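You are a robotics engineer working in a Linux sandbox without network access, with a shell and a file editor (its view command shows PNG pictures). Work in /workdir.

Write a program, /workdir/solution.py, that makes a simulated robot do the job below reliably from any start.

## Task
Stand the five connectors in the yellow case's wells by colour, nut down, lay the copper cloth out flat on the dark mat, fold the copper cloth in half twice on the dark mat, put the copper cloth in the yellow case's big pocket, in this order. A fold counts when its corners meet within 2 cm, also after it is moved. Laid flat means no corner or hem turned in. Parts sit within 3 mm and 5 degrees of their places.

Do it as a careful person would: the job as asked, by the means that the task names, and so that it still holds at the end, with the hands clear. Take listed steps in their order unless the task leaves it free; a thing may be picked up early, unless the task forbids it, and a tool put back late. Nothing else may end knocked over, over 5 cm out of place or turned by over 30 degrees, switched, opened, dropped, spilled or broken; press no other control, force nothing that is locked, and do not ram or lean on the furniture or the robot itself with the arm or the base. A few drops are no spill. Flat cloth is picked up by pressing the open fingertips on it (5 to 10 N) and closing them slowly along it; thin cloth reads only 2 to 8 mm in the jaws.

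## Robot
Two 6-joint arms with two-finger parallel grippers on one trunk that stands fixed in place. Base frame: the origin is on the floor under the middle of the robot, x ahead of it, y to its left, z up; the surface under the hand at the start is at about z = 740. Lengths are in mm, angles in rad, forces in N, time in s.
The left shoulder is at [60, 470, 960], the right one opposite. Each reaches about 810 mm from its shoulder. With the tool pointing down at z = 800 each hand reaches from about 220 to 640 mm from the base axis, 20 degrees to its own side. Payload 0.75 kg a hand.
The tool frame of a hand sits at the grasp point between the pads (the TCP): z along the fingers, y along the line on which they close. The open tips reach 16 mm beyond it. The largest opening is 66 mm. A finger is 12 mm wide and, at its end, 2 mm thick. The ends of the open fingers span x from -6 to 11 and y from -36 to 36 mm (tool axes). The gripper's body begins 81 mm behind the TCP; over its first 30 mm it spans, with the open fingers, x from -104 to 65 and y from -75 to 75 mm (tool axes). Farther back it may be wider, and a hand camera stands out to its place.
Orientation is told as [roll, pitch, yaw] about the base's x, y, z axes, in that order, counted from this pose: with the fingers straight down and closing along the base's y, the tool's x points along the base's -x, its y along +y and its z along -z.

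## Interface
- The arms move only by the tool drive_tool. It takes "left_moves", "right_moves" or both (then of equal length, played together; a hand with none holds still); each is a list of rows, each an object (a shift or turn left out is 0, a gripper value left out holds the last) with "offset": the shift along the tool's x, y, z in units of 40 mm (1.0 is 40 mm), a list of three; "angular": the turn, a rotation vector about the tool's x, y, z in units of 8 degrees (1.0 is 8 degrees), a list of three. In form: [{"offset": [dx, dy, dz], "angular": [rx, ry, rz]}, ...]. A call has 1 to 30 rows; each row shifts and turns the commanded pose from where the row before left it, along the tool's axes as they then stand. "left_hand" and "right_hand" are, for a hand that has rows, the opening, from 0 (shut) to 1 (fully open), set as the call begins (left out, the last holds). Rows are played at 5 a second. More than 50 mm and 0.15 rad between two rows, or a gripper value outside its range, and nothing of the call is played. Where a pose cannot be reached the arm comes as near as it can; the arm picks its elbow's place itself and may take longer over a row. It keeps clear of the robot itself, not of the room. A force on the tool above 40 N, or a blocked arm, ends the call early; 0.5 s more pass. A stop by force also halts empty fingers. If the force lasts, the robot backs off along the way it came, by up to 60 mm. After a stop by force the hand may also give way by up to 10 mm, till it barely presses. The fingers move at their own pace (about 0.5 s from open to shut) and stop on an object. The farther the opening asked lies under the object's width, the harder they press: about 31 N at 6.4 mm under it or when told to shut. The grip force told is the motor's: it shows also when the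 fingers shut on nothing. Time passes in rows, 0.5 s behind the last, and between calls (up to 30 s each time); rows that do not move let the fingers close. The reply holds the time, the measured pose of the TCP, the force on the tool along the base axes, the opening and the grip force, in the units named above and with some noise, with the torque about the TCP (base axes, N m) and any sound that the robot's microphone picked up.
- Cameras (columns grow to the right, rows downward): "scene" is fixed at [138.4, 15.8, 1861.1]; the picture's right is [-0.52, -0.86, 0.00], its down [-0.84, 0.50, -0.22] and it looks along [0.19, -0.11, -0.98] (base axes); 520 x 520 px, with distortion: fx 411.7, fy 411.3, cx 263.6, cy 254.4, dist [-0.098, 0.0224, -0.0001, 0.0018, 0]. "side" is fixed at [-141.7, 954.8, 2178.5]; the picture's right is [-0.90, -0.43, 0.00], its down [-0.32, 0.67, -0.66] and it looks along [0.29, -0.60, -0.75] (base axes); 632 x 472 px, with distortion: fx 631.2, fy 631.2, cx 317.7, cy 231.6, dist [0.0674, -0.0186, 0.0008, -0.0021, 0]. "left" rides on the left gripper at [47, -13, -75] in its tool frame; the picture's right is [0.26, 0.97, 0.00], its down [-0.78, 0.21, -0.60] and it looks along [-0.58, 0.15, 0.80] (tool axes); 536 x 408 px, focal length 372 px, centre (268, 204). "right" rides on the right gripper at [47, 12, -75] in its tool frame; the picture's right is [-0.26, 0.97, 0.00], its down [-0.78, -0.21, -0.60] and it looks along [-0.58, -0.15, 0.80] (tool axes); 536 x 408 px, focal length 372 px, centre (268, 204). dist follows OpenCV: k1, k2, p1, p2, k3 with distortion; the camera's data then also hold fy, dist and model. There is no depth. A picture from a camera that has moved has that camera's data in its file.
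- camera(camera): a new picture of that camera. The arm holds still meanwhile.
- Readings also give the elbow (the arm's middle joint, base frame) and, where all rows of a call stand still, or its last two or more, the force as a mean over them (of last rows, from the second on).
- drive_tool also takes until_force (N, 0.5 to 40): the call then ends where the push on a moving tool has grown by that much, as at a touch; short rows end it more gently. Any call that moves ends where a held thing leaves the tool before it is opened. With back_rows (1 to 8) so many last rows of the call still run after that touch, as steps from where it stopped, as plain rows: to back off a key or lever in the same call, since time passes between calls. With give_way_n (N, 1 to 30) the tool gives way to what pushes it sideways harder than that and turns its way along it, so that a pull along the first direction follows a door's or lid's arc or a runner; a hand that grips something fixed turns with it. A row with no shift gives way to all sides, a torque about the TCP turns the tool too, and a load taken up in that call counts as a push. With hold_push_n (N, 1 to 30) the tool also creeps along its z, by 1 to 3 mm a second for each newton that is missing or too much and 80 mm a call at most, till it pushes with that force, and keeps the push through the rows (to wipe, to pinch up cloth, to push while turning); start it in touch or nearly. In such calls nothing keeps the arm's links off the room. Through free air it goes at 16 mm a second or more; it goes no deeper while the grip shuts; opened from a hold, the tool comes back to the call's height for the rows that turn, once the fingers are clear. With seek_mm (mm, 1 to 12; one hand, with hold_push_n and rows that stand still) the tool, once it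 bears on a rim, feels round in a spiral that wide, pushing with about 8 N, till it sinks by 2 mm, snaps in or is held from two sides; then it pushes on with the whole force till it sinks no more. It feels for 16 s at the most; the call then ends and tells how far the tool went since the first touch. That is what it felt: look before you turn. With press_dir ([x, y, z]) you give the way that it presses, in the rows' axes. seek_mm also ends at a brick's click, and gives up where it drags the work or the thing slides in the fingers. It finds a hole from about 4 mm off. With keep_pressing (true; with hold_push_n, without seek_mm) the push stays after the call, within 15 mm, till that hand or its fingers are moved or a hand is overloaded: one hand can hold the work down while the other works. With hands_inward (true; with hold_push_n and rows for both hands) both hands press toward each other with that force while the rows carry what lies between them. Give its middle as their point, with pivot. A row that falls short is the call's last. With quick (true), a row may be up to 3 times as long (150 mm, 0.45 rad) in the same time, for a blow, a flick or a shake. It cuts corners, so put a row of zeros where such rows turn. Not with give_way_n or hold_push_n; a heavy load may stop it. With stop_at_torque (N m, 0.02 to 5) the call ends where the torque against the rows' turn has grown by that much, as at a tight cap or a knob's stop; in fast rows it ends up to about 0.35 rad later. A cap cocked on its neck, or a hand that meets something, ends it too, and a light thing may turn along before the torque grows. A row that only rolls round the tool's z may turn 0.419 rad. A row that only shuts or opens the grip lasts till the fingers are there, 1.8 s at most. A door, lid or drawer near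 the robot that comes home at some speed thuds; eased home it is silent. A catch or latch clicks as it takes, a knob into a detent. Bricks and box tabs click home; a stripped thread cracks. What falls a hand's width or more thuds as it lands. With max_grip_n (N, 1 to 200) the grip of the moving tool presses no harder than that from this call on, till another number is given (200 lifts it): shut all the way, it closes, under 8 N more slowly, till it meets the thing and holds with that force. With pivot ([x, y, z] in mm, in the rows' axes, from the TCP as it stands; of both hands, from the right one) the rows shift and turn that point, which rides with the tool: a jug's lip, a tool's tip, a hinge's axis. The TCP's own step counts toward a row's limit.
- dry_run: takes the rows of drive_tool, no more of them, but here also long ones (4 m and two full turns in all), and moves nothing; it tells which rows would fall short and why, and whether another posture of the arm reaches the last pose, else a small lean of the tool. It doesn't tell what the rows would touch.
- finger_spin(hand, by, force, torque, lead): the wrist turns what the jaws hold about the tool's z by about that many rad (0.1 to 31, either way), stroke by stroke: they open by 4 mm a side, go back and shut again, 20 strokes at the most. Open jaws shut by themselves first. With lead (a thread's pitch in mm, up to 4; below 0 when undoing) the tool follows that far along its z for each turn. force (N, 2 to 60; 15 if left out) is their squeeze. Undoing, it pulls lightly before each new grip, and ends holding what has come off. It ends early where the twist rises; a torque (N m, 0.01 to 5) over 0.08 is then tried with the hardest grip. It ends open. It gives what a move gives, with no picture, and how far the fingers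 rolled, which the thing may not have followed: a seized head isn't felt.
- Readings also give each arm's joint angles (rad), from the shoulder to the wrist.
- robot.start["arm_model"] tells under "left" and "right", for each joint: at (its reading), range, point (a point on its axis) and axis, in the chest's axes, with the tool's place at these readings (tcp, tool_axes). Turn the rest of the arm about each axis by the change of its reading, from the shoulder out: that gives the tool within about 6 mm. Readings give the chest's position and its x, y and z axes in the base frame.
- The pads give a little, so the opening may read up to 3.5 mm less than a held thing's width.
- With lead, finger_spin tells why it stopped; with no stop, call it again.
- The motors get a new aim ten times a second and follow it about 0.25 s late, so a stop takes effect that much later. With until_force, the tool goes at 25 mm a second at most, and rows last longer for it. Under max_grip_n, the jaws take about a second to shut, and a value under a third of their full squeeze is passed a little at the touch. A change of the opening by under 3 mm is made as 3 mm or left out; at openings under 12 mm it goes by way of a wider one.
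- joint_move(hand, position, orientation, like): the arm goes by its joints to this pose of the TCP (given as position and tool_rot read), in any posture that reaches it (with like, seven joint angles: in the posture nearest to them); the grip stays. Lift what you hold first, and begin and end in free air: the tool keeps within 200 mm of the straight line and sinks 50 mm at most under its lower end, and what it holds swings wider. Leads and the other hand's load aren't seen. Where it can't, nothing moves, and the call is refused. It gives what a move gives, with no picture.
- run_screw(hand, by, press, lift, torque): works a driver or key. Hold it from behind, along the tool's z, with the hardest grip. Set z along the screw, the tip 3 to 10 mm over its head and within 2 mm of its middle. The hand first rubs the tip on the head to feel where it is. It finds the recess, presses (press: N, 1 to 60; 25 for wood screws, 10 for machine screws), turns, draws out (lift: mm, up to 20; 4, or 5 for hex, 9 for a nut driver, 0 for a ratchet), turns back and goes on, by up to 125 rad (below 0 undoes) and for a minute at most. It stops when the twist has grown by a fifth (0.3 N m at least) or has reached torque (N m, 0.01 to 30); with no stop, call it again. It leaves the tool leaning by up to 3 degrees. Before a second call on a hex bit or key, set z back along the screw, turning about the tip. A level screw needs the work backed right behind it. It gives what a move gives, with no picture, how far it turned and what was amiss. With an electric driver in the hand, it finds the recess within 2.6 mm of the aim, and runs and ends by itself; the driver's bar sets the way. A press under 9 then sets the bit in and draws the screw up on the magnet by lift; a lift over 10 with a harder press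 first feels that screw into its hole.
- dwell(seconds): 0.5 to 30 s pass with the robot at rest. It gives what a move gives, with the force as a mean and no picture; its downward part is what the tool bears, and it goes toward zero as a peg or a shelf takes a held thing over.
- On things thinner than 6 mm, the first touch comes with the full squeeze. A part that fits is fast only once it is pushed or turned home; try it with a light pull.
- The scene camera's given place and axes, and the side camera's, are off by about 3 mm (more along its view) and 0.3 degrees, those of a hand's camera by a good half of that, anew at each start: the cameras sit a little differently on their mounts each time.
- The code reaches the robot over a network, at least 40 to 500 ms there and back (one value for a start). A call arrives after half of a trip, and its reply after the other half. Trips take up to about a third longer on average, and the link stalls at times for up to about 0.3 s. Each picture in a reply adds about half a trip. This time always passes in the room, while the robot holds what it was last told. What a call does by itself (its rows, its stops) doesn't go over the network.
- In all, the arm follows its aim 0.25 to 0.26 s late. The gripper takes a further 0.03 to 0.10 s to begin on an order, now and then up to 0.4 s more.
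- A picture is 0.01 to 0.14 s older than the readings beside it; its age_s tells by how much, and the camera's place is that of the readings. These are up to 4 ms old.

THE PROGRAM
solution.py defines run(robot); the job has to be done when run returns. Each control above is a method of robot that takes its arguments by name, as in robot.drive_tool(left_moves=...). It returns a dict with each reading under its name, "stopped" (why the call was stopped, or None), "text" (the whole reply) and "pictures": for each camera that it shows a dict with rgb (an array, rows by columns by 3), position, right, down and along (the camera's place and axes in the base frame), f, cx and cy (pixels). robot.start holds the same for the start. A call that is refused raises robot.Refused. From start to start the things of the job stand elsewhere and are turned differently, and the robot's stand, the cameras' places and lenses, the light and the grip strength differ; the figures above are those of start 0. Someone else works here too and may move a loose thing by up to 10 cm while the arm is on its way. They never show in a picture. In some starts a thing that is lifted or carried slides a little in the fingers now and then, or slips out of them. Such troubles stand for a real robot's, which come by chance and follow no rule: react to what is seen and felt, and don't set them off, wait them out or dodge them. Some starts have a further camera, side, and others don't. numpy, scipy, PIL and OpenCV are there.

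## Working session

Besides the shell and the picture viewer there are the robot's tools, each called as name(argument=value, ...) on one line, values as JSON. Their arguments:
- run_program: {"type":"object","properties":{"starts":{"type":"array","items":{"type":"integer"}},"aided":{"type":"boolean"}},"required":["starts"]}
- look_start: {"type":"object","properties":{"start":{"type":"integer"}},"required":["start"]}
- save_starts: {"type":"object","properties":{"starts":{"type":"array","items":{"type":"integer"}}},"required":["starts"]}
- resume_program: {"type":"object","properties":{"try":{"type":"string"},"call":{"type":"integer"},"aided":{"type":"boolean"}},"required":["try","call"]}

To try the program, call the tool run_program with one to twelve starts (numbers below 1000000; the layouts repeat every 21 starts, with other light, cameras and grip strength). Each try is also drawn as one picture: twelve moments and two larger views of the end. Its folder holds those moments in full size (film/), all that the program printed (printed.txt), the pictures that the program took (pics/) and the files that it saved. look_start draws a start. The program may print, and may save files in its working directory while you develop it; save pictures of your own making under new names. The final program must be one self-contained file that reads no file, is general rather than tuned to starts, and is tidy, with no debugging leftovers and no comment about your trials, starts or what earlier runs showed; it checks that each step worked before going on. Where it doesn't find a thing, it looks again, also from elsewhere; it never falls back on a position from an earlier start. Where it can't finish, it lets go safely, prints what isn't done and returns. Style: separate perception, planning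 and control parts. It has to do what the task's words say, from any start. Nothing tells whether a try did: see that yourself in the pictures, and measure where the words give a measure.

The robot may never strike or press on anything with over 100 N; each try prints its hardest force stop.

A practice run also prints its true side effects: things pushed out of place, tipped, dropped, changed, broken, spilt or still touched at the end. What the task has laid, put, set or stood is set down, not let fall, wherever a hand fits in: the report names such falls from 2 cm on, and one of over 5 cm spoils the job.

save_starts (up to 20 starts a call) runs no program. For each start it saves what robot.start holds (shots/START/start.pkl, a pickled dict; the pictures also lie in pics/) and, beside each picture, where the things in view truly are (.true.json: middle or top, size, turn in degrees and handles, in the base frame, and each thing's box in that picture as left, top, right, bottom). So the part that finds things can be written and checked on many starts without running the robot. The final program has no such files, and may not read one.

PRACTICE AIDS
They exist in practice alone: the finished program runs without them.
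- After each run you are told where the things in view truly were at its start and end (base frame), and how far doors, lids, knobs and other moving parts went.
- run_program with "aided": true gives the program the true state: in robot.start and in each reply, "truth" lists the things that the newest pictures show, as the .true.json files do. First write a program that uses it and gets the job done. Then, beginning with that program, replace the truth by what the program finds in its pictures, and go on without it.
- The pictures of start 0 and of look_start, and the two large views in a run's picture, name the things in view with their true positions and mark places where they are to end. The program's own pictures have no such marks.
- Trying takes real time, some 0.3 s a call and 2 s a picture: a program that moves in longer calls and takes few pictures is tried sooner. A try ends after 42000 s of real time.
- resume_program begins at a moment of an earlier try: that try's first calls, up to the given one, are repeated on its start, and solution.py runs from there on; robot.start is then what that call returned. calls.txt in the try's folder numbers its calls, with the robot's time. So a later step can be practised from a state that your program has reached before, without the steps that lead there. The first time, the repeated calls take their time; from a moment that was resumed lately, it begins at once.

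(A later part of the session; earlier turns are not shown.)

```bash
cd /workdir; ls; wc -l src/*.py; cat src/80_cloth.py
```

```text
dev
mont.py
old
pics
runs
shots
solution.py
src
start0
sum.py
sum.txt
   274 src/10_geometry.py
   395 src/20_vision.py
   186 src/30_connectors.py
   256 src/35_cloth.py
   187 src/40_planning.py
   145 src/50_control.py
   100 src/60_survey.py
   271 src/70_seating.py
   600 src/80_cloth.py
    83 src/90_packing.py
  2497 total


# ======================================================================================
# Control: the cloth
# ======================================================================================

SIDE = {"left": 1, "right": -1}
SLOW_GRIP, FIRM_GRIP = 7.8, 25.0
SLOW_JAW_STEP = 1.65
SAME_FACE, OTHER_FACE = 1, -1


class Pinch:
    """A way to pinch up an edge: the inner finger stands on cloth of that bulk, the outer one sweeps the mat.

    depth is how far the middle between the open fingers lies inside the edge.
    """

    def __init__(self, gap, depth, push, bulk=0.0, most_tilt=0.0):
        self.gap, self.depth, self.push, self.bulk, self.most_tilt = gap, depth, push, bulk, most_tilt

    def tilt(self, gap):
        """The tilt that keeps the outer finger down at that opening."""
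        return min(np.arcsin(min(1.0, self.bulk / max(gap, 1.0))), self.most_tilt) + 1.5 * DEG

    def sweep(self, gap, outer, count):
        """Rows that keep the inner fingertip still while the fingers close. outer: the sign of the way outward."""
        def about_inner(opening):
            return frame(np.eye(3), (0, -outer * opening / 2, TIP))

        frames = [np.eye(4)]
        for k in range(1, count + 1):
            opening = max(0.0, gap - 2 * SLOW_JAW_STEP * k)
            roll = twist(np.r_[outer * (self.tilt(opening) - self.tilt(gap)), 0, 0, 0, 0, 0])
            frames.append(about_inner(gap + 6) @ roll @ np.linalg.inv(about_inner(opening)))
        return steps_through(frames)


class Underhand(Pinch):
    """A pinch in which the outer finger lies still under the cloth and the inner one comes down on it."""

    def sweep(self, gap, outer, count):
        return super().sweep(gap, -outer, count)


# Pinches that are tried one after another till one holds.
ONE_LAYER = [Pinch(38, 12, 5), Pinch(46, 16, 5), Pinch(56, 21, 6)]
FOUR_LAYERS = [Pinch(42, 4, 6, 6.5, 0.33), Pinch(60, 18, 7, 6.5, 0.33)]
# Ridge pinches: opening, push.
RIDGES = [(42, 7), (46, 8.5)]
CREASE_RIDGES = [(44, 8.5), (46, 10)]


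def in_reach(poses):
    if any(p is None for p in poses.values()):
        raise Setback("the cloth is out of reach")
    return poses


class Hold:
    """How a hand holds a tip: its yaw and lean at the pinch, the way to its outer finger, where on
    the flat cloth the fingertips are, counted from the tip, and which face is to come up."""

    SLIP = 3.5

    def __init__(self, p, gap, tip):
        self.yaw, self.lean, self.face = p[3], p[4:], SAME_FACE
        self.outer = left_of(way(p[3])) * np.sign(left_of(way(p[3])) @ tip.outward)
        self.skew = wrap(heading(self.outer) - heading(tip.outward))
        offset = moved(frame_of(p), TIP * UP)[:2] - (gap / 2 - self.SLIP) * self.outer - tip.xy
        self.depth, self.aside = -offset @ tip.outward, offset @ left_of(tip.outward)

    def place(self, tip):
        """Where the fingertips are when the held tip lies there."""
        return tip.xy - self.depth * tip.outward + self.face * self.aside * left_of(tip.outward)

    def turn(self, outward):
        """The turn of the hand after which the held tip lies that way."""
        return wrap(heading(self.face * turned(outward, self.face * self.skew)) - heading(self.outer))


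class Handling:
    """Takes, carries and lays the cloth."""

    # The fingers let go low and tilted outward: a tip that was bent upright would stay raised.
    LAY_TILT, LAY_HEIGHT = 0.6, 17.0
    CREEP = 1.0

    def __init__(self, job):
        self.job, self.rig, self.arms, self.held = job, job.rig, job.rig.arms, job.held

    def shape(self):
        return self.job.first_seen(Shape.seen_in, "cloth", [hand for hand in HANDS if hand not in self.held])

    def floor(self, hand, xy=None):
        """The height at which this hand meets what lies under the cloth."""
        z = MAT_Z if xy is None else support_z(xy, self.job.mat, self.job.case)
        return z + self.job.touch[HANDS.index(hand)]

    def holds(self, hand):
        return 0.9 < self.rig.gap(hand) < 20

    def tips(self, hand):
        return moved(self.rig.tool(hand), TIP * UP)

    def move(self, stations, **options):
        """Leads the hands through stations (hand: pose)."""
        stopped = self.rig.glide({hand: [station[hand] for station in stations] for hand in stations[0]}, **options)
        if stopped and stopped != OUT_OF_REACH:
            raise Setback(stopped)

    def carry(self, stations, **options):
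        self.move(stations, **options)
        if not all(self.holds(hand) for hand in stations[0]):
            raise Setback("the cloth has left the fingers")

    def hover(self, poses):
        """Brings the open hands to these poses from above, with an idle hand out of the way."""
        self.job.park(*(hand for hand in HANDS if hand not in poses and hand not in self.held))
        over = {hand: self.arms[hand].reaching(p[:2], 870, p[3], p[4:]) for hand, p in poses.items()}
        near = all(norm(self.rig.pose(hand)[:2] - p[:2]) < 75 for hand, p in poses.items())
        self.move([over] * (not near) + [poses], pace=25 if near else 45, gaps=dict.fromkeys(poses, FULL_GAP), rest=1)

    def look_along(self, sights, run):
        """Close-ups of places (hand: tip) along their outward ways, as far as the hands turn, from run mm short of them."""
        poses = {}
        for hand, sight in sights.items():
            bearing = self.arms[hand].bearing(sight.xy)
            yaw = bearing + np.clip(wrap(heading(sight.outward) - bearing), -2.1, 2.1)
            over_case = (np.abs(unplaced(self.job.case, sight.xy)) < CASE_HALF).all()
            poses[hand] = self.arms[hand].reaching(sight.xy - run * way(yaw), 853 if over_case else 815, yaw)
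        self.move([poses], pace=45, rest=1, gaps=dict.fromkeys(poses, FULL_GAP))
        return {hand: self.rig.look(hand) for hand in sights}

    def pinch_poses(self, spots, pinch):
        return in_reach({hand: pinch_pose(self.arms[hand], tip.flat(), self.floor(hand, tip.xy) + pinch.bulk / 2,
                                          pinch.depth, pinch.tilt(pinch.gap)) for hand, tip in spots.items()})

    def locate(self, spots, poses):
        """Looks at each tip from two places over its pinch."""
        views = {hand: [] for hand in spots}
        for inward in (50, 0):
            self.hover({hand: backed(poses[hand], 50) - np.r_[inward * tip.outward + 14 * way(poses[hand][3]), 0, 0, 0, 0]
                        for hand, tip in spots.items()})
            for hand in spots:
                views[hand].append(self.rig.look(hand))
        found = {hand: tip_in_space(*views[hand], tip, self.floor(hand, tip.xy), 32) for hand, tip in spots.items()}
        if None in found.values():
            raise Setback("a corner is not where it was")
        return found

    def take(self, spots, pinches=ONE_LAYER, aimed=True):
        """Pinches a tip with each hand; if aimed, where the hand's camera shows it."""
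        spots, waiting = dict(spots), list(spots)
        for pinch in pinches:
            if aimed:
                seeking = {hand: spots[hand] for hand in waiting}
                spots.update(self.locate(seeking, self.pinch_poses(seeking, pinch)))
            poses = self.pinch_poses({hand: spots[hand] for hand in waiting}, pinch)
            self.hover({hand: backed(p, 42) for hand, p in poses.items()})
            self.rig.descend(poses, [30, 20], backed)
            for hand in waiting if aimed else []:
                seen = tip_near(self.rig.look(hand), spots[hand], self.floor(hand, spots[hand].xy), 10) or spots[hand]
                poses[hand][:2] += seen.xy - spots[hand].xy
                spots[hand] = seen
            self.touch_down(poses, pinch.gap, pinch.push)
            self.held.update({hand: Hold(self.rig.pose(hand), pinch.gap, spots[hand].flat()) for hand in waiting})
            self.shut(waiting, pinch.push, pinch)
            waiting = self.empty_handed(waiting)
            if not waiting:
                return spots
        raise Setback("the fingers get no hold on the cloth")

    def ridge_poses(self, spots, lean=0.0):
        return in_reach({hand: ridge_pose(self.arms[hand], spot, self.floor(hand, spot.xy), lean)
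                         for hand, spot in spots.items()})

    def take_ridges(self, spots, lean=0.0, ridges=RIDGES):
        """Pinches a ridge of the upper layer with each hand, with as much cloth from either side."""
        waiting = list(spots)
        for gap, push in ridges:
            poses = self.ridge_poses({hand: spots[hand] for hand in waiting}, lean)
            self.rig.descend(poses, [30, 20], backed)
            self.touch_down(poses, gap, push)
            self.held.update({hand: Hold(self.rig.pose(hand), gap, spots[hand]) for hand in waiting})
            self.shut(waiting, push)
            waiting = self.empty_handed(waiting)
            if not waiting:
                return
        raise Setback("the fingers get no hold on the cloth")

    def empty_handed(self, hands):
        """Opens and lifts those of the hands that have shut on nothing. Gives them."""
        empty = [hand for hand in hands if not self.holds(hand)]
        if empty:
            self.rig.still(empty, 1, gaps=dict.fromkeys(empty, 20))
            self.move([self.lift_off(empty, 40)])
        return empty

    def touch_down(self, poses, gap, push):
        """Presses the open fingertips down at these poses. Under the load they creep away from the shoulder."""
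        rig = self.rig
        poses = {hand: p - np.r_[self.CREEP * way(self.arms[hand].bearing(p)), 0, 0, 0, 0] for hand, p in poses.items()}
        for height in (12, 10, 9):
            rig.descend(poses, [height], gaps=dict.fromkeys(poses, gap))
            if all(norm(rig.pose(hand)[:2] - p[:2]) < 2.5 for hand, p in poses.items()):
                break
        rig.descend(poses, [3, -2])
        for _ in range(3):
            rig.still(poses, 4, hold_push_n=push)
            heights = {hand: rig.pose(hand)[2] - p[2] for hand, p in poses.items()}
            if max(heights.values()) < 6:
                break
        for hand, height in heights.items():
            self.job.touch[HANDS.index(hand)] += 0.3 * np.clip(height, -3, 3)

    def shut(self, hands, push, pinch=None):
        """Closes slowly; with the hands at rest, or moving as a pinch at an edge calls for."""
        count = int(max(self.rig.gap(hand) for hand in hands) / 2 / SLOW_JAW_STEP) + 4
        rows = dict.fromkeys(hands, [np.zeros(6)] * count)
        for hand in hands if pinch else []:
            outer = np.sign(self.rig.tool(hand)[:2, 1] @ self.held[hand].outer)
            rows[hand] = pinch.sweep(self.rig.gap(hand), outer, count)
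        shut = dict.fromkeys(hands, 0)
        self.rig.drive(rows, gaps=shut, hold_push_n=push, max_grip_n=SLOW_GRIP)
        self.rig.still(hands, 2, gaps=shut, hold_push_n=push, max_grip_n=FIRM_GRIP)

    def station(self, places, height, turns, leans=None):
        """Poses with the fingertips that high over the mat, each hand turned from its yaw at the pinch."""
        poses = {}
        for hand, xy in places.items():
            arm = self.arms[hand]
            yaw = np.clip(self.held[hand].yaw + turns[hand], arm.bearing(xy) - 2.3, arm.bearing(xy) + 2.3)
            poses[hand] = arm.reaching(xy, self.floor(hand) + height, yaw, leans[hand] if leans else (0.0, 0.0))
        return poses

    def over(self, targets, height, tilt=0.0, shift=(0.0, 0.0)):
        """Poses that have the held tips over their targets."""
        return self.station({hand: self.held[hand].place(tip) + shift for hand, tip in targets.items()}, height,
                            {hand: self.held[hand].turn(tip.outward) for hand, tip in targets.items()},
                            {hand: -tilt * tip.outward for hand, tip in targets.items()})

    def lift_off(self, hands, height=30):
        return {hand: raised(self.rig.pose(hand), height) for hand in hands}

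    def release(self, poses, gap=22):
        """Comes down to the poses, opens and draws the fingers back, so that nothing is taken along."""
        self.rig.descend(poses, [12, 5, 0])
        self.rig.still(poses, 1, gaps=dict.fromkeys(poses, gap))
        away = {hand: withdrawn(p, 40) for hand, p in poses.items()}
        self.move([away, {hand: raised(p, 30) for hand, p in away.items()}], pace=12)
        for hand in poses:
            del self.held[hand]

    def let_go(self):
        """Lowers whatever the hands still hold to the mat, and opens them."""
        holding = [hand for hand in self.held if self.holds(hand)]
        places = {hand: self.tips(hand)[:2] for hand in holding}
        if any(self.tips(hand)[2] > MAT_Z + 40 for hand in holding):
            middle = np.mean(list(places.values()), 0)
            shift = np.clip((420, self.job.mat[1] / 2) - middle, -400, 400)
            turns = dict.fromkeys(holding, 0.0)
            places = {hand: xy + shift for hand, xy in places.items()}
            height = max(self.tips(hand)[2] for hand in holding) - MAT_Z
            self.rig.glide({hand: [self.station({hand: xy}, z, turns)[hand] for z in (max(height, 130), 30)]
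                            for hand, xy in places.items()}, pace=20)
        self.rig.still(HANDS, 2, gaps=dict.fromkeys(HANDS, 40))
        self.held.clear()


class Spreading(Handling):
    """Lays the cloth out flat."""

    EDGE_HEIGHT = 40.0
    # A roll is this long only if it hangs from a corner.
    FULL_ROLL = 365.0
    # A tip that is bent under is pressed from outside, so that it turns out: depth inside the corner, height.
    UNHOOK = [(6, 22), (9, 16), (18, 8), (26, -1)]

    def fetch(self, shape):
        """Takes the cloth by its upper layer, wherever it is, and lays it down anew on the left of the mat."""
        spot = shape.core()
        on_mat = support_z(spot, self.job.mat, self.job.case) <= MAT_Z
        hand = "left" if on_mat and norm(spot - self.arms["left"].shoulder[:2]) < 710 else "right"
        spots = {hand: Tip(spot, spot - self.arms[hand].shoulder[:2])}
        self.hover({hand: backed(self.ridge_poses(spots)[hand], 60)})
        self.take_ridges(spots)
        if hand == "left":
            self.draw_out(spot, self.roll_line())
            self.put_down("left")
        else:
            heap = np.array([380.0, 30.0])
            self.carry([self.lift_off([hand]), self.station({hand: spot}, 340, {hand: 0.0}),
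                        self.station({hand: heap + (0, 60)}, 340, {hand: 0.0})], pace=25)
            self.release(self.station({hand: heap}, 45, {hand: 0.0}), 40)

    def roll_line(self):
        return max(340, self.job.mat[0] - 108)
< truncated lines 322-347 >
...rs[0]})
        self.lay_by_edge()

    def draw_out(self, start, x):
        """Hangs the cloth from the left hand and draws it out to the left: a corner ends up as its tail."""
        hold, leftward = self.held["left"], way(np.pi / 2)
        yaw_as_it_lay, hold.face = hold.yaw + hold.turn(leftward), OTHER_FACE
        if abs(yaw_as_it_lay) < abs(hold.yaw + hold.turn(leftward)):
            hold.face = SAME_FACE

        def station(xy, height, share=1.0):
            return self.station({"left": xy}, height, {"left": share * hold.turn(leftward)})

        self.carry([self.lift_off(["left"]), station(start, 250, 0.4), station((x + 20, 180), 475, 0.8),
                    station((x, -75), 470)], pace=30, rest=4)
        self.carry([station((x, y), height) for y, height in ((-55, 390), (95, 250), (300, 60), (385, 30))], pace=24)

    def lay_triangle(self):
        """Lifts the roll by both ends and lays it so that its loose corners point to the robot.

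        The right hand keeps its corner. Gives where that lies.
        """
        half = norm(self.tips("left") - self.tips("right")) / 2 - 2
        middle = np.array([545, self.job.mat[1] / 2 + 50])
        ends = {hand: Tip(middle, (0, SIDE[hand])).inside(-half - self.held[hand].depth) for hand in HANDS}

        def over(shift, height, tilt=0.0):
            return self.over(ends, height, tilt, shift)

        self.carry([self.lift_off(HANDS), over((-205, 80), 170), over((-250, 0), 290)], pace=24, rest=4)
        self.carry([over((-235, 0), 215), over((-45, 0), 50, 0.3), over((0, 0), 26, 0.5)], pace=20)
        self.release(self.over({"left": ends["left"]}, self.LAY_HEIGHT, self.LAY_TILT))
        return ends["right"]

    def lay_again(self, shape):
        corners = shape.corners()
        spots = self.take(best_edge(self.arms, zip(corners, corners[1:] + corners[:1]), shape))
        for hold in self.held.values():
            hold.face = OTHER_FACE if turns_over(spots, shape) else SAME_FACE
        self.lay_by_edge()

    def lay_by_edge(self):
        """Hangs the cloth from two neighbouring corners and lays it toward the robot, its far hem dragging."""
        middle = cloth_place(self.job.mat)
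        targets = {hand: Tip(middle + (-CLOTH_SIDE / 2, SIDE[hand] * CLOTH_SIDE / 2), (-1, SIDE[hand])) for hand in HANDS}

        def over(run, height, tilt=0.0):
            return self.over(targets, height, tilt, (run, 0))

        start, first = self.lift_off(HANDS), over(200, 300)
        half_way = {hand: (start[hand] + first[hand]) / 2 for hand in HANDS}
        self.carry([start, half_way, first, over(300, 345)], pace=25, rest=2)
        self.carry([over(run, height) for run, height in ((240, 270), (150, 215), (40, 215), (10, 345))], pace=28)
        farthest = min(370, self.job.mat[0] + MAT_HALF - targets["left"].xy[0] - 18)
        self.carry([over(farthest, 340)], pace=25, rest=4)
        height = self.EDGE_HEIGHT
        steps = (farthest - 35, 285), (235, 262), (130, 190), (45, 55 + height, 0.2), (14, 17 + height, 0.45)
        self.carry([over(*step) for step in steps], pace=20)
        self.release(over(0, height, self.LAY_TILT))

    def look_at_corners(self, shape):
        """The open cloth's corners, anticlockwise from the near right; their flaw is how blunt they look.

        Seen from over the cloth, a corner that is only raised looks whole.
        """
        corners = near_right, far_right, far_left, near_left = frame_tips(shape.frame())
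        for tips in ({"left": far_left, "right": far_right}, {"left": near_left, "right": near_right}):
            for hand, view in self.look_along(tips, 75).items():
                tips[hand].flaw = bluntness(view, tips[hand], MAT_Z + 2)
        return corners

    def smooth(self, shape):
        """Strokes each corner outward while the other hand holds the opposite one, which draws out pleats too."""
        near_right, far_right, far_left, near_left = self.look_at_corners(shape)
        diagonals = [{"left": far_left, "right": near_right}, {"left": near_left, "right": far_right}]
        for tips in sorted(diagonals, key=lambda tips: -norm(tips["left"].xy - tips["right"].xy)):
            ends = in_reach({hand: pinch_pose(self.arms[hand], tip, self.floor(hand), 0) for hand, tip in tips.items()})

            def at(hand, depth, height):
                return ends[hand] + np.r_[-depth * tips[hand].outward, height, 0, 0, 0]

            depths = {hand: max(48, 2 * tip.flaw + 24) for hand, tip in tips.items()}
            self.move([{hand: at(hand, depths[hand], 40) for hand in HANDS}], pace=40, gaps=dict.fromkeys(HANDS, 8))
            for hand, other in (HANDS, HANDS[::-1]):
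                self.rig.descend({other: at(other, depths[other], 0)}, [15, 0])
                self.rig.still([other], 5, hold_push_n=10, keep_pressing=True)
                ways_in = [self.UNHOOK] * int(tips[hand].flaw > HOOKED) + [[(depths[hand], 15), (depths[hand], 0)]]
                for way_in in ways_in:
                    self.stroke(hand, [at(hand, *step) for step in way_in], at(hand, -10, 0))
                self.move([self.lift_off([other], 30)], pace=30)

    def stroke(self, hand, way_in, finish):
        """Comes down on the cloth by these poses and slides over it to the finish."""
        self.move([{hand: raised(way_in[0], 15)}], pace=30)
        for p in way_in:
            self.rig.settle({hand: p})
        self.rig.still([hand], 3, hold_push_n=2)
        self.rig.slide(hand, way_in[-1], finish, 2)
        self.move([self.lift_off([hand], 30)], pace=30)


class Folding(Handling):
    """Folds the flat cloth twice and puts it into the pocket.

    For a fold the hands lift the cloth by the line of the crease, so that its halves hang
    side by side, and lay them down together.
    """

    # The way down: how far the hands are short of their landing, their height, the share of their tilt.
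    DRAPE = [(202, 164, 0.0), (182, 140, 0.0), (130, 112, 0.0), (65, 70, 0.3), (15, 30, 0.8), (0, 12, 1.0)]
    # On a bared hem the fingers stand with their outer edges; later they lean on to make room for the far hand.
    ON_EDGE = 0.42
    LEANING_BACK = np.array([0.74, 0.0])
    PEEL = 18.0
    FOLD_TILT, FOLD_RUN = 0.62, 6.5

    def find_hems(self, hems, lean=0.0, pinch=None):
        """The hems as the hands' cameras show them from over their pinches."""
        poses = self.pinch_poses(hems, pinch) if pinch else self.ridge_poses(hems, lean)
        self.hover({hand: backed(p, 42) for hand, p in poses.items()})
        found = {hand: hem_near(self.rig.look(hand), hem, self.floor(hand)) for hand, hem in hems.items()}
        if None in found.values():
            raise Setback("a hem is not where it was")
        return found

    def peel(self, hem):
        """Slides the upper layer back from the open hem, for a pinch takes one layer only."""
        start, finish = (self.ridge_poses({"left": hem.inside(depth)}, self.ON_EDGE) for depth in (9, 9 + self.PEEL))
        self.rig.descend(start, [30, 20], backed)
        self.touch_down(start, 42, 5)
        self.rig.slide("left", start["left"], finish["left"], 5)
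        self.move([self.lift_off(["left"], 30)], pace=30)

    def take_lower_layer(self, hem):
        """The left hand takes the lower layer at the open hem, on which the upper one then rides, and leans back."""
        def station(xy, height):
            return self.station({"left": xy}, height, {"left": 0.0}, {"left": self.held["left"].lean})

        self.peel(self.find_hems({"left": hem}, self.ON_EDGE)["left"])
        for _ in range(3):
            hem = self.find_hems({"left": hem}, self.ON_EDGE)["left"]
            self.take_ridges({"left": hem.inside(5.5)}, self.ON_EDGE)
            xy = self.tips("left")[:2]
            self.held["left"].lean = self.LEANING_BACK
            self.carry([station(xy, 24)], pace=12)
            self.rig.settle(station(xy, 27))
            if not lies_at(self.rig.look("left"), hem, self.floor("left")):
                return
            self.release(station(xy - 12 * hem.outward, 8), 42)
        raise Setback("the fingers get no hold on the lower layer")

    def drape(self, ends, trailing, tilts, aside=0.0):
        """Lifts the cloth and lays it so that it trails behind the hands, which come in from aside."""
        turns = dict.fromkeys(ends, 0.0)

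        def station(places, height, share):
            leans = {hand: self.held[hand].lean + share * np.array(tilts[hand]) for hand in ends}
            return self.station(places, height, turns, leans)

        def over(run, height, share):
            shift = run * trailing + aside * np.clip((run - 130) / 70, 0, 1) * left_of(trailing)
            return station({hand: xy + shift for hand, xy in ends.items()}, height, share)

        hanging, *sinking, landed = (over(*step) for step in self.DRAPE)
        lifted = station({hand: self.tips(hand)[:2] for hand in ends}, 178, 0.0)
        self.carry([self.lift_off(ends, 25), lifted, hanging], pace=16, rest=3)
        self.carry(sinking, pace=16)
        self.release(landed)

    def halve(self, shape):
        """The first fold: its crease comes to lie across the mat, away from the robot."""
        right, _, left, _ = side_middles(shape.frame())
        hems = self.find_hems({"left": left, "right": right})
        self.take_ridges({hand: hem.inside(10) for hand, hem in hems.items()})
        half = norm(self.tips("left") - self.tips("right")) / 2 + 1
        middle = strip_place(self.job.mat)
        self.drape({hand: middle + (0, SIDE[hand] * half) for hand in HANDS}, way(np.pi), dict.fromkeys(HANDS, (-0.3, 0)))

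    def quarter(self, shape):
        """The second fold: its crease comes to lie toward the case."""
        _, far, _, near = side_middles(shape.frame())
        self.take_lower_layer(near)
        far = self.find_hems({"right": far})["right"]
        self.take_ridges({"right": far.inside(13)}, ridges=CREASE_RIDGES)
        span = norm(self.tips("left") - self.tips("right")) + 1
        end = packet_place(self.job.case)
        self.drape({"left": end, "right": end + (span, 0)}, way(np.pi / 2), {"left": (-0.3, 0.3), "right": (0, 0.28)}, end[0] - 320)

    def take_fold(self, fold, run, tilt):
        """Slides the outer finger under the fold and brings the inner one down on it, which pleats no layer."""
        pinch = Underhand(36, 0, 3)

        def under(depth):
            z = self.floor("right", fold.xy) + pinch.gap / 2 * np.sin(tilt)
            return in_reach({"right": pinch_pose(self.arms["right"], fold, z, depth + pinch.gap / 2 * np.cos(tilt), tilt)})

        start, finish = under(-11), under(run)
        self.rig.descend(start, [32, 20], gaps={"right": pinch.gap})
        self.touch_down(start, pinch.gap, pinch.push)
        self.rig.slide("right", start["right"], finish["right"], pinch.push)
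        self.held["right"] = Hold(self.rig.pose("right"), pinch.gap, fold)
        self.shut(["right"], pinch.push, pinch)
        return not self.empty_handed(["right"])

    def take_packet(self, shape, forward):
        """Takes the packet by the middle of its last fold, where no layer can be missed.

        Gives a function for the poses in which that fold faces forward.
        """
        def station(xy, height, tilt=0.45):
            return self.station({"right": xy}, height, {"right": self.held["right"].turn(forward)},
                                {"right": -tilt * forward})

        fold = side_middles(shape.frame())[0]
        for run in (self.FOLD_RUN, self.FOLD_RUN + 10):
            fold = self.find_hems({"right": fold}, pinch=FOUR_LAYERS[0])["right"]
            if self.take_fold(fold, run, self.FOLD_TILT):
                return station
        self.take(self.find_hems({"right": fold}, pinch=FOUR_LAYERS[0]), FOUR_LAYERS, aimed=False)
        return station

    def look_at_stack(self, shape):
        """Gives how far apart the packet's free corners lie."""
        corner = frame_tips(shape.frame())[3]
        z = support_z(shape.middle, self.job.mat, self.job.case)
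        hand = "left" if z == MAT_Z else "right"
        view = self.look_along({hand: Tip(corner.xy, -corner.outward)}, 45)[hand]
        self.stack = Stack(view, corner, z)
        return self.stack.spread

    def look_at_strip(self, shape):
        """Gives how far apart the corners lie after the first fold."""
        near_right, _, _, near_left = frame_tips(shape.frame())
        corners = {"left": near_left, "right": near_right}
        views = self.look_along({hand: Tip(tip.xy, -tip.outward) for hand, tip in corners.items()}, 45)
        return max(Stack(views[hand], tip, MAT_Z).spread for hand, tip in corners.items())

    def draw_top(self, shape):
        """Draws the packet's upper half along its fold toward the robot, over the corners of the lower one."""
        arm, stack = self.arms["left"], self.stack
        xy = stack.top - 32 * frame_tips(shape.frame())[3].outward
        start = arm.reaching(xy, self.floor("left") + 6, arm.bearing(xy))
        self.hover({"left": raised(start, 45)})
        self.rig.descend({"left": start}, [30, 20], gaps={"left": 8})
        self.touch_down({"left": start}, 8, 3)
        start[:2] = self.rig.pose("left")[:2]
        shift = (np.clip(stack.offset[0] + 2, -30, -7), 0)
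        self.rig.slide("left", start, start + np.r_[shift, 0, 0, 0, 0], 3)
        self.move([self.lift_off(["left"], 12), self.lift_off(["left"], 45)], pace=15)

    def square_up(self, shape):
        """Tows the packet over the mat with its fold raised, so that its layers pull straight."""
        self.job.park("left")
        entry = pocket_entry(self.job.case)
        station = self.take_packet(shape, entry.outward)
        start = self.tips("right")[:2]
        end = start + np.clip((entry.inside(88).xy - start) * (0.3, 1), -150, 40)
        path = [station(start + share * (end - start), height) for share, height in ((0.3, 68), (0.65, 72))]
        self.carry([self.lift_off(["right"], 25), *path, station(end - 14 * entry.outward, 32)], pace=12)
        self.release(station(end, 14), 30)

    def stow(self, shape):
        """Tows the packet into the pocket."""
        self.job.find_landmarks()
        entry = pocket_entry(self.job.case)
        inward = entry.outward
        station = self.take_packet(shape, inward)
        start = self.tips("right")[:2]

        def beyond_wall(run, height, tilt=0.45):
            return station(entry.xy + run * inward + 10 * np.clip(1 - run / 150, 0, 1) * left_of(inward), height, tilt)

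        way_left = (entry.xy - start) @ inward
        run_up = [station(start + 0.4 * (entry.xy - start), 45)] * int(way_left > 60)
        over_wall = [beyond_wall(run, height) for run, height in ((-20, 72), (40, 70), (100, 55)) if run > 15 - way_left]
        self.carry([self.lift_off(["right"], 25), *run_up, *over_wall, beyond_wall(172, 28, 0.3)], pace=12)
        self.release(beyond_wall(182, 16, 0.3), 30)
```

```bash
cd /workdir; cat src/40_planning.py; cat src/90_packing.py
```

```text
# ======================================================================================
# Planning
# ======================================================================================

def finger_room(p, gap, posts):
    """The least distance from the fingers, which widen upward, to posts [x, y, top, radius]."""
    x, y, z = moved(np.linalg.inv(frame_of(p)), posts[:, :3]).T
    rise = np.maximum(TIP - z, 0)
    beside = np.maximum(np.abs(x) - 10 - 0.3 * rise, 0)
    behind = np.maximum(np.abs(y) - gap / 2 - 3 - 0.22 * rise, np.maximum(gap / 2 - np.abs(y), -5))
    room = np.where(beside > 0, np.hypot(beside, np.maximum(behind, 0)), behind) - posts[:, 3]
    return np.min(room[z < TIP + 3], initial=100.0)


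def roomiest(arm, poses, gap, posts, dislike):
    """Of the poses that the arm has, also higher up, the one that leaves the fingers most room; or None."""
    for p in sorted(poses, key=lambda p: dislike(p) - min(finger_room(p, gap, posts), 16)):
        if arm.takes(p) and arm.joints_for(raised(p, 90)) is not None:
            return p
    return None


def standing_grip(arm, connector, foot, gap, posts):
    """The pose that takes a standing connector from above. Near the robot's plate it leans inward."""
    bearing, z = arm.bearing(foot), foot[2] + connector.grip_height
    poses = []
    for yaw in bearing + np.arange(-100, 101, 5) * DEG:
        lean = min(0.0, most_lean_ahead(at_height(foot, z - TIP), yaw) - 0.03) / max(np.cos(yaw), 0.1)
        poses += [pose(foot, z, yaw, lean * way(yaw))] * int(lean > -0.35)
    return roomiest(arm, poses, gap, posts, lambda p: 2 * abs(p[3] - bearing) + 20 * norm(p[4:]))


def lying_grip(arm, connector, where, gap, posts, leans):
    """The pose that takes a lying connector across its body, leaning toward its nut by one of the leans."""
    middle, nutward = connector.middle(where), unit(-where[:2, 2])
    bearing = arm.bearing(middle)
    poses = []
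    for way_round, lean, roll, aside in itertools.product((1, -1), leans, (0, -0.2, 0.2), range(-6, 7, 2)):
        if way_round * lean > -0.5:
            yaw = bearing + wrap(heading(way_round * nutward) - bearing)
            z = middle[2] - connector.radius + 2.5 + FINGER_HALF * abs(np.sin(lean)) + gap / 2 * abs(roll)
            poses.append(by_tips(pose(middle[:2] + aside * left_of(nutward), z, yaw, lean * nutward + roll * left_of(nutward))))

    def dislike(p):
        off = moved(np.linalg.inv(frame_of(p)), middle)
        return abs(p[3] - bearing) + 0.3 * abs(off[1]) + 20 * abs(p[4:] @ left_of(nutward)) + 3 * abs(p[4:] @ nutward)

    return roomiest(arm, poses, gap, posts, dislike)


def holding_poses(arm, held, where, height=0.0):
    """Poses that bring a held thing into that frame, turned any way about the vertical through it at that height."""
    pivot = frame(np.eye(3), moved(where, height * UP))
    return [pose_of(pivot @ twist(np.r_[yaw * UP, 0, 0, 0]) @ np.linalg.inv(pivot) @ where @ np.linalg.inv(held),
                    arm.bearing(pivot[:2, 3])) for yaw in np.arange(0, 360, 5) * DEG]


def low_path(start, end, posts):
    """A way for a connector's foot, round the posts if that lets it stay lower. Gives its turning point and height."""
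    def height(via):
        points = np.vstack([np.linspace(start, via, 30), np.linspace(via, end, 30)])
        near = norm(posts[:, None, :2] - points).min(1) < posts[:, 3] + 28
        return max(CASE_RIM_Z, posts[near, 2].max(initial=0.0)) + 18

    vias = [(start + end) / 2] + [end + (-50, dy) for dy in (0, -30, 30)] + [end + (55, dy) for dy in (0, -60, 60)]
    via = min(vias, key=lambda via: height(via) + 0.03 * (norm(via - start) + norm(end - via)))
    return via, height(via)


def pinch_pose(arm, tip, z, depth, tilt=0.0, liked_lean=0.0):
    """Fingers that close on the tip's outward line, depth mm inside it, the outer one lower by tilt.

    Both fingertips have to bear, so the hand may only lean across that line, on which it then
    sets their lower edges. Where that is not enough to reach, the line is turned.
    """
    xy = tip.xy - depth * tip.outward
    bearing = arm.bearing(xy)
    swing = wrap(heading(tip.outward) + np.pi / 2 - bearing, np.pi)
    for share in np.arange(1, -0.01, -0.05):
        yaw = bearing + share * swing
        closing = left_of(way(yaw)) * np.sign(left_of(way(yaw)) @ tip.outward)
        for lean in sorted(np.arange(-0.36, 0.76, 0.03), key=lambda lean: abs(lean - liked_lean)):
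            edge = FINGER_HALF * np.clip(lean / 0.1, -1, 1)
            p = by_tips(pose(xy + edge * way(yaw), z + edge * np.sin(lean), yaw, lean * way(yaw) - tilt * closing))
            if arm.takes(p) and arm.joints_for(raised(p, 55)) is not None:
                return p
    return None


def ridge_pose(arm, spot, z, liked_lean):
    """Fingers that close across the spot's outward line, and so raise a ridge along it."""
    return pinch_pose(arm, Tip(spot.xy, left_of(spot.outward)), z, 0.0, liked_lean=liked_lean)


def pinch_cost(arm, tip):
    """How awkward the tip is for this arm, in rad of leaning and turning."""
    p = pinch_pose(arm, tip, MAT_Z, 11)
    if p is None:
        return np.inf
    return norm(p[4:]) + 2 * abs(way(p[3]) @ tip.outward)


def share_out(arms, tips):
    """Gives two tips to the hands. Returns how awkward that is, and which hand takes which."""
    spots = dict(zip(HANDS, sorted(tips, key=lambda tip: -tip.xy[1])))
    across = unit(spots["left"].xy - spots["right"].xy)[1]
    return sum(pinch_cost(arms[hand], spots[hand]) for hand in HANDS) + 1 - across, spots


def turns_over(spots, shape):
    """Whether cloth that is lifted by these tips and drawn toward the robot lands on its other face."""
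    return left_of(spots["left"].xy - spots["right"].xy) @ (shape.middle - spots["right"].xy) > 0


def best_edge(arms, pairs, shape):
    """Of pairs of neighbouring corners, the one to lay the cloth by. Turning it over undoes curls."""
    def cost(pair):
        awkward, spots = share_out(arms, pair)
        return 10 * awkward + pair[0].flaw + pair[1].flaw - 10 * turns_over(spots, shape)

    return share_out(arms, min(pairs, key=cost))[1]


def best_tip(arm, shape):
    """The tip of a heap that looks most like a free corner; None if the arm reaches none."""
    costs = {tip: tip.flaw + 8 * pinch_cost(arm, tip) + 0.1 * tip.xy.sum() for tip in shape.tips()[:6]}
    return min((tip for tip in costs if np.isfinite(costs[tip])), key=costs.get, default=None)


MOST_DENT, MOST_BLUNT, HOOKED = 13.0, 9.0, 4.5


def cloth_place(mat):
    """Where the middle of the flat cloth should be: on the mat, and in good reach of both hands."""
    return np.array([np.clip(432, mat[0] - 32, mat[0] + 25), mat[1] + 19])


def strip_place(mat):
    """Where the middle of the first fold should be: on the mat, and with room for both hands side by side."""
    return np.array([469.0, np.clip(-20, mat[1] - 34, mat[1] + 34)])


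def hangs_over(shape, mat):
    """Whether the cloth reaches the bench's near edge, which runs just outside the mat."""
    return shape.points[:, 0].min() < mat[0] - MAT_HALF - 34


def is_square(shape):
    """Whether all of the cloth lies open, but for its corners."""
    corners = shape.frame()
    hems_whole = all(norm(corners - dent.xy).min() < 45 for dent in shape.dents(MOST_DENT))
    return shape.share > 0.94 and side_lengths(corners).min() > CLOTH_SIDE - 16 and hems_whole


def lies_ready(shape, mat):
    """Whether the open cloth lies on the mat, straight and in reach."""
    corners = shape.frame()
    askew = heading(corners[1] + corners[2] - corners[0] - corners[3])
    return (np.abs(unplaced(mat, corners)).max() < MAT_HALF + 2 and abs(askew) < 10 * DEG
            and norm(shape.middle - cloth_place(mat)) < 35 and corners[:, 0].min() > 250)


def measures(shape, length, width, slack):
    """Whether the cloth fills a rectangle with these sides along x and y. Layers that miss each other lengthen them."""
    corners = shape.frame()
    filled = shape.share * CLOTH_SIDE ** 2 / cv2.contourArea(corners.astype(np.float32))
    excess = side_lengths(corners) - SEEN_WIDER - [length, width] * 2
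    return filled > 0.88 and excess.min() > -32 and excess.max() < slack


def pocket_entry(case):
    """The middle of the pocket's wall on the mat's side, pointing into the pocket."""
    inward = way(case[2] - np.pi / 2)
    return Tip(placed(case, POCKET_MIDDLE) - CASE_HALF[1] * inward, inward)


def packet_place(case):
    """Where the near end of the second fold should lie: in reach, and nearly in line with the pocket."""
    entry, y = pocket_entry(case).xy, -70.0
    return np.array([np.clip(entry[0] - CLOTH_SIDE / 4 - 0.35 * (y - entry[1]), 325, 390), y])


def beyond_pocket(shape, case):
    """How far the cloth reaches beyond the pocket's floor."""
    return (np.abs(unplaced(case, shape.points) - POCKET_MIDDLE) - POCKET_HALF).max()


class Packing:
    """Looks at the cloth and takes the step that its state calls for, till it lies folded in the pocket."""

    MOST_STEPS = 45
    FOLD_SLACK = 13.0
    # How far apart the corners may look: to need no more care, and to pass.
    NEAT, MOST_SPREAD = 11.0, 16.5

    def __init__(self, job):
        self.job, self.spreading, self.folding = job, Spreading(job), Folding(job)
        self.history = []

    def last(self, *steps):
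        return bool(self.history) and self.history[-1] in steps

    def twice(self, step):
        return self.history[-2:] == [step] * 2

    def next_step(self, shape):
        """What to do with cloth of that shape; None if it is packed."""
        spreading, folding, half = self.spreading, self.folding, CLOTH_SIDE / 2
        if self.last(folding.stow) and beyond_pocket(shape, self.job.case) < 6:
            return None if folding.look_at_stack(shape) < self.MOST_SPREAD else spreading.fetch
        if self.last(folding.stow) and measures(shape, half, half, self.FOLD_SLACK + 15):
            return folding.stow
        if self.last(folding.quarter) and measures(shape, half, half, 40):
            return folding.square_up
        if self.last(folding.square_up, folding.draw_top) and measures(shape, half, half, 40):
            spread, square = folding.look_at_stack(shape), measures(shape, half, half, self.FOLD_SLACK)
            if spread > self.NEAT and folding.stack.offset[0] < -7 and not self.twice(folding.draw_top):
                return folding.draw_top
            if spread < self.MOST_SPREAD and square:
                return folding.stow
        if self.last(folding.halve, folding.quarter) and measures(shape, half, CLOTH_SIDE, self.FOLD_SLACK):
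            if folding.look_at_strip(shape) < self.MOST_SPREAD:
                return folding.quarter
        if is_square(shape) and lies_ready(shape, self.job.mat):
            if not self.last(spreading.smooth):
                return spreading.smooth
            if max(tip.flaw for tip in spreading.look_at_corners(shape)) < MOST_BLUNT:
                return folding.halve
        if shape.share > 0.68:
            return spreading.lay_again
        folded = self.last(folding.halve, folding.quarter, folding.square_up, folding.draw_top, folding.stow)
        stuck = folded or self.twice(spreading.open_out) or not best_tip(self.job.rig.arms["left"], shape)
        return spreading.fetch if stuck else spreading.open_out

    def run(self):
        """Gives whether the folded cloth lies in the pocket."""
        for _ in range(self.MOST_STEPS):
            shape = self.spreading.shape()
            try:
                step = self.next_step(shape)
                if step is None:
                    return True
                self.history.append(step)
                step(shape)
            except Setback:
                self.spreading.let_go()
        return False


def do_job(job):
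    """Gives what is not done."""
    job.survey()
    undone = [f"the {name} connector is not in its well" for name in Seating(job).run()]
    job.find_landmarks()
    if not Packing(job).run():
        undone.append("the cloth does not lie folded twice in the pocket")
    return undone


def run(robot):
    job = Job(robot)
    try:
        undone = do_job(job)
    except Setback as trouble:
        undone = [f"the job was broken off: {trouble}"]
        job.rig.still(HANDS, 2, gaps=dict.fromkeys(HANDS, FULL_GAP))
    job.park(*HANDS)
    print("Not done: " + "; ".join(undone) if undone else "Done.")
```

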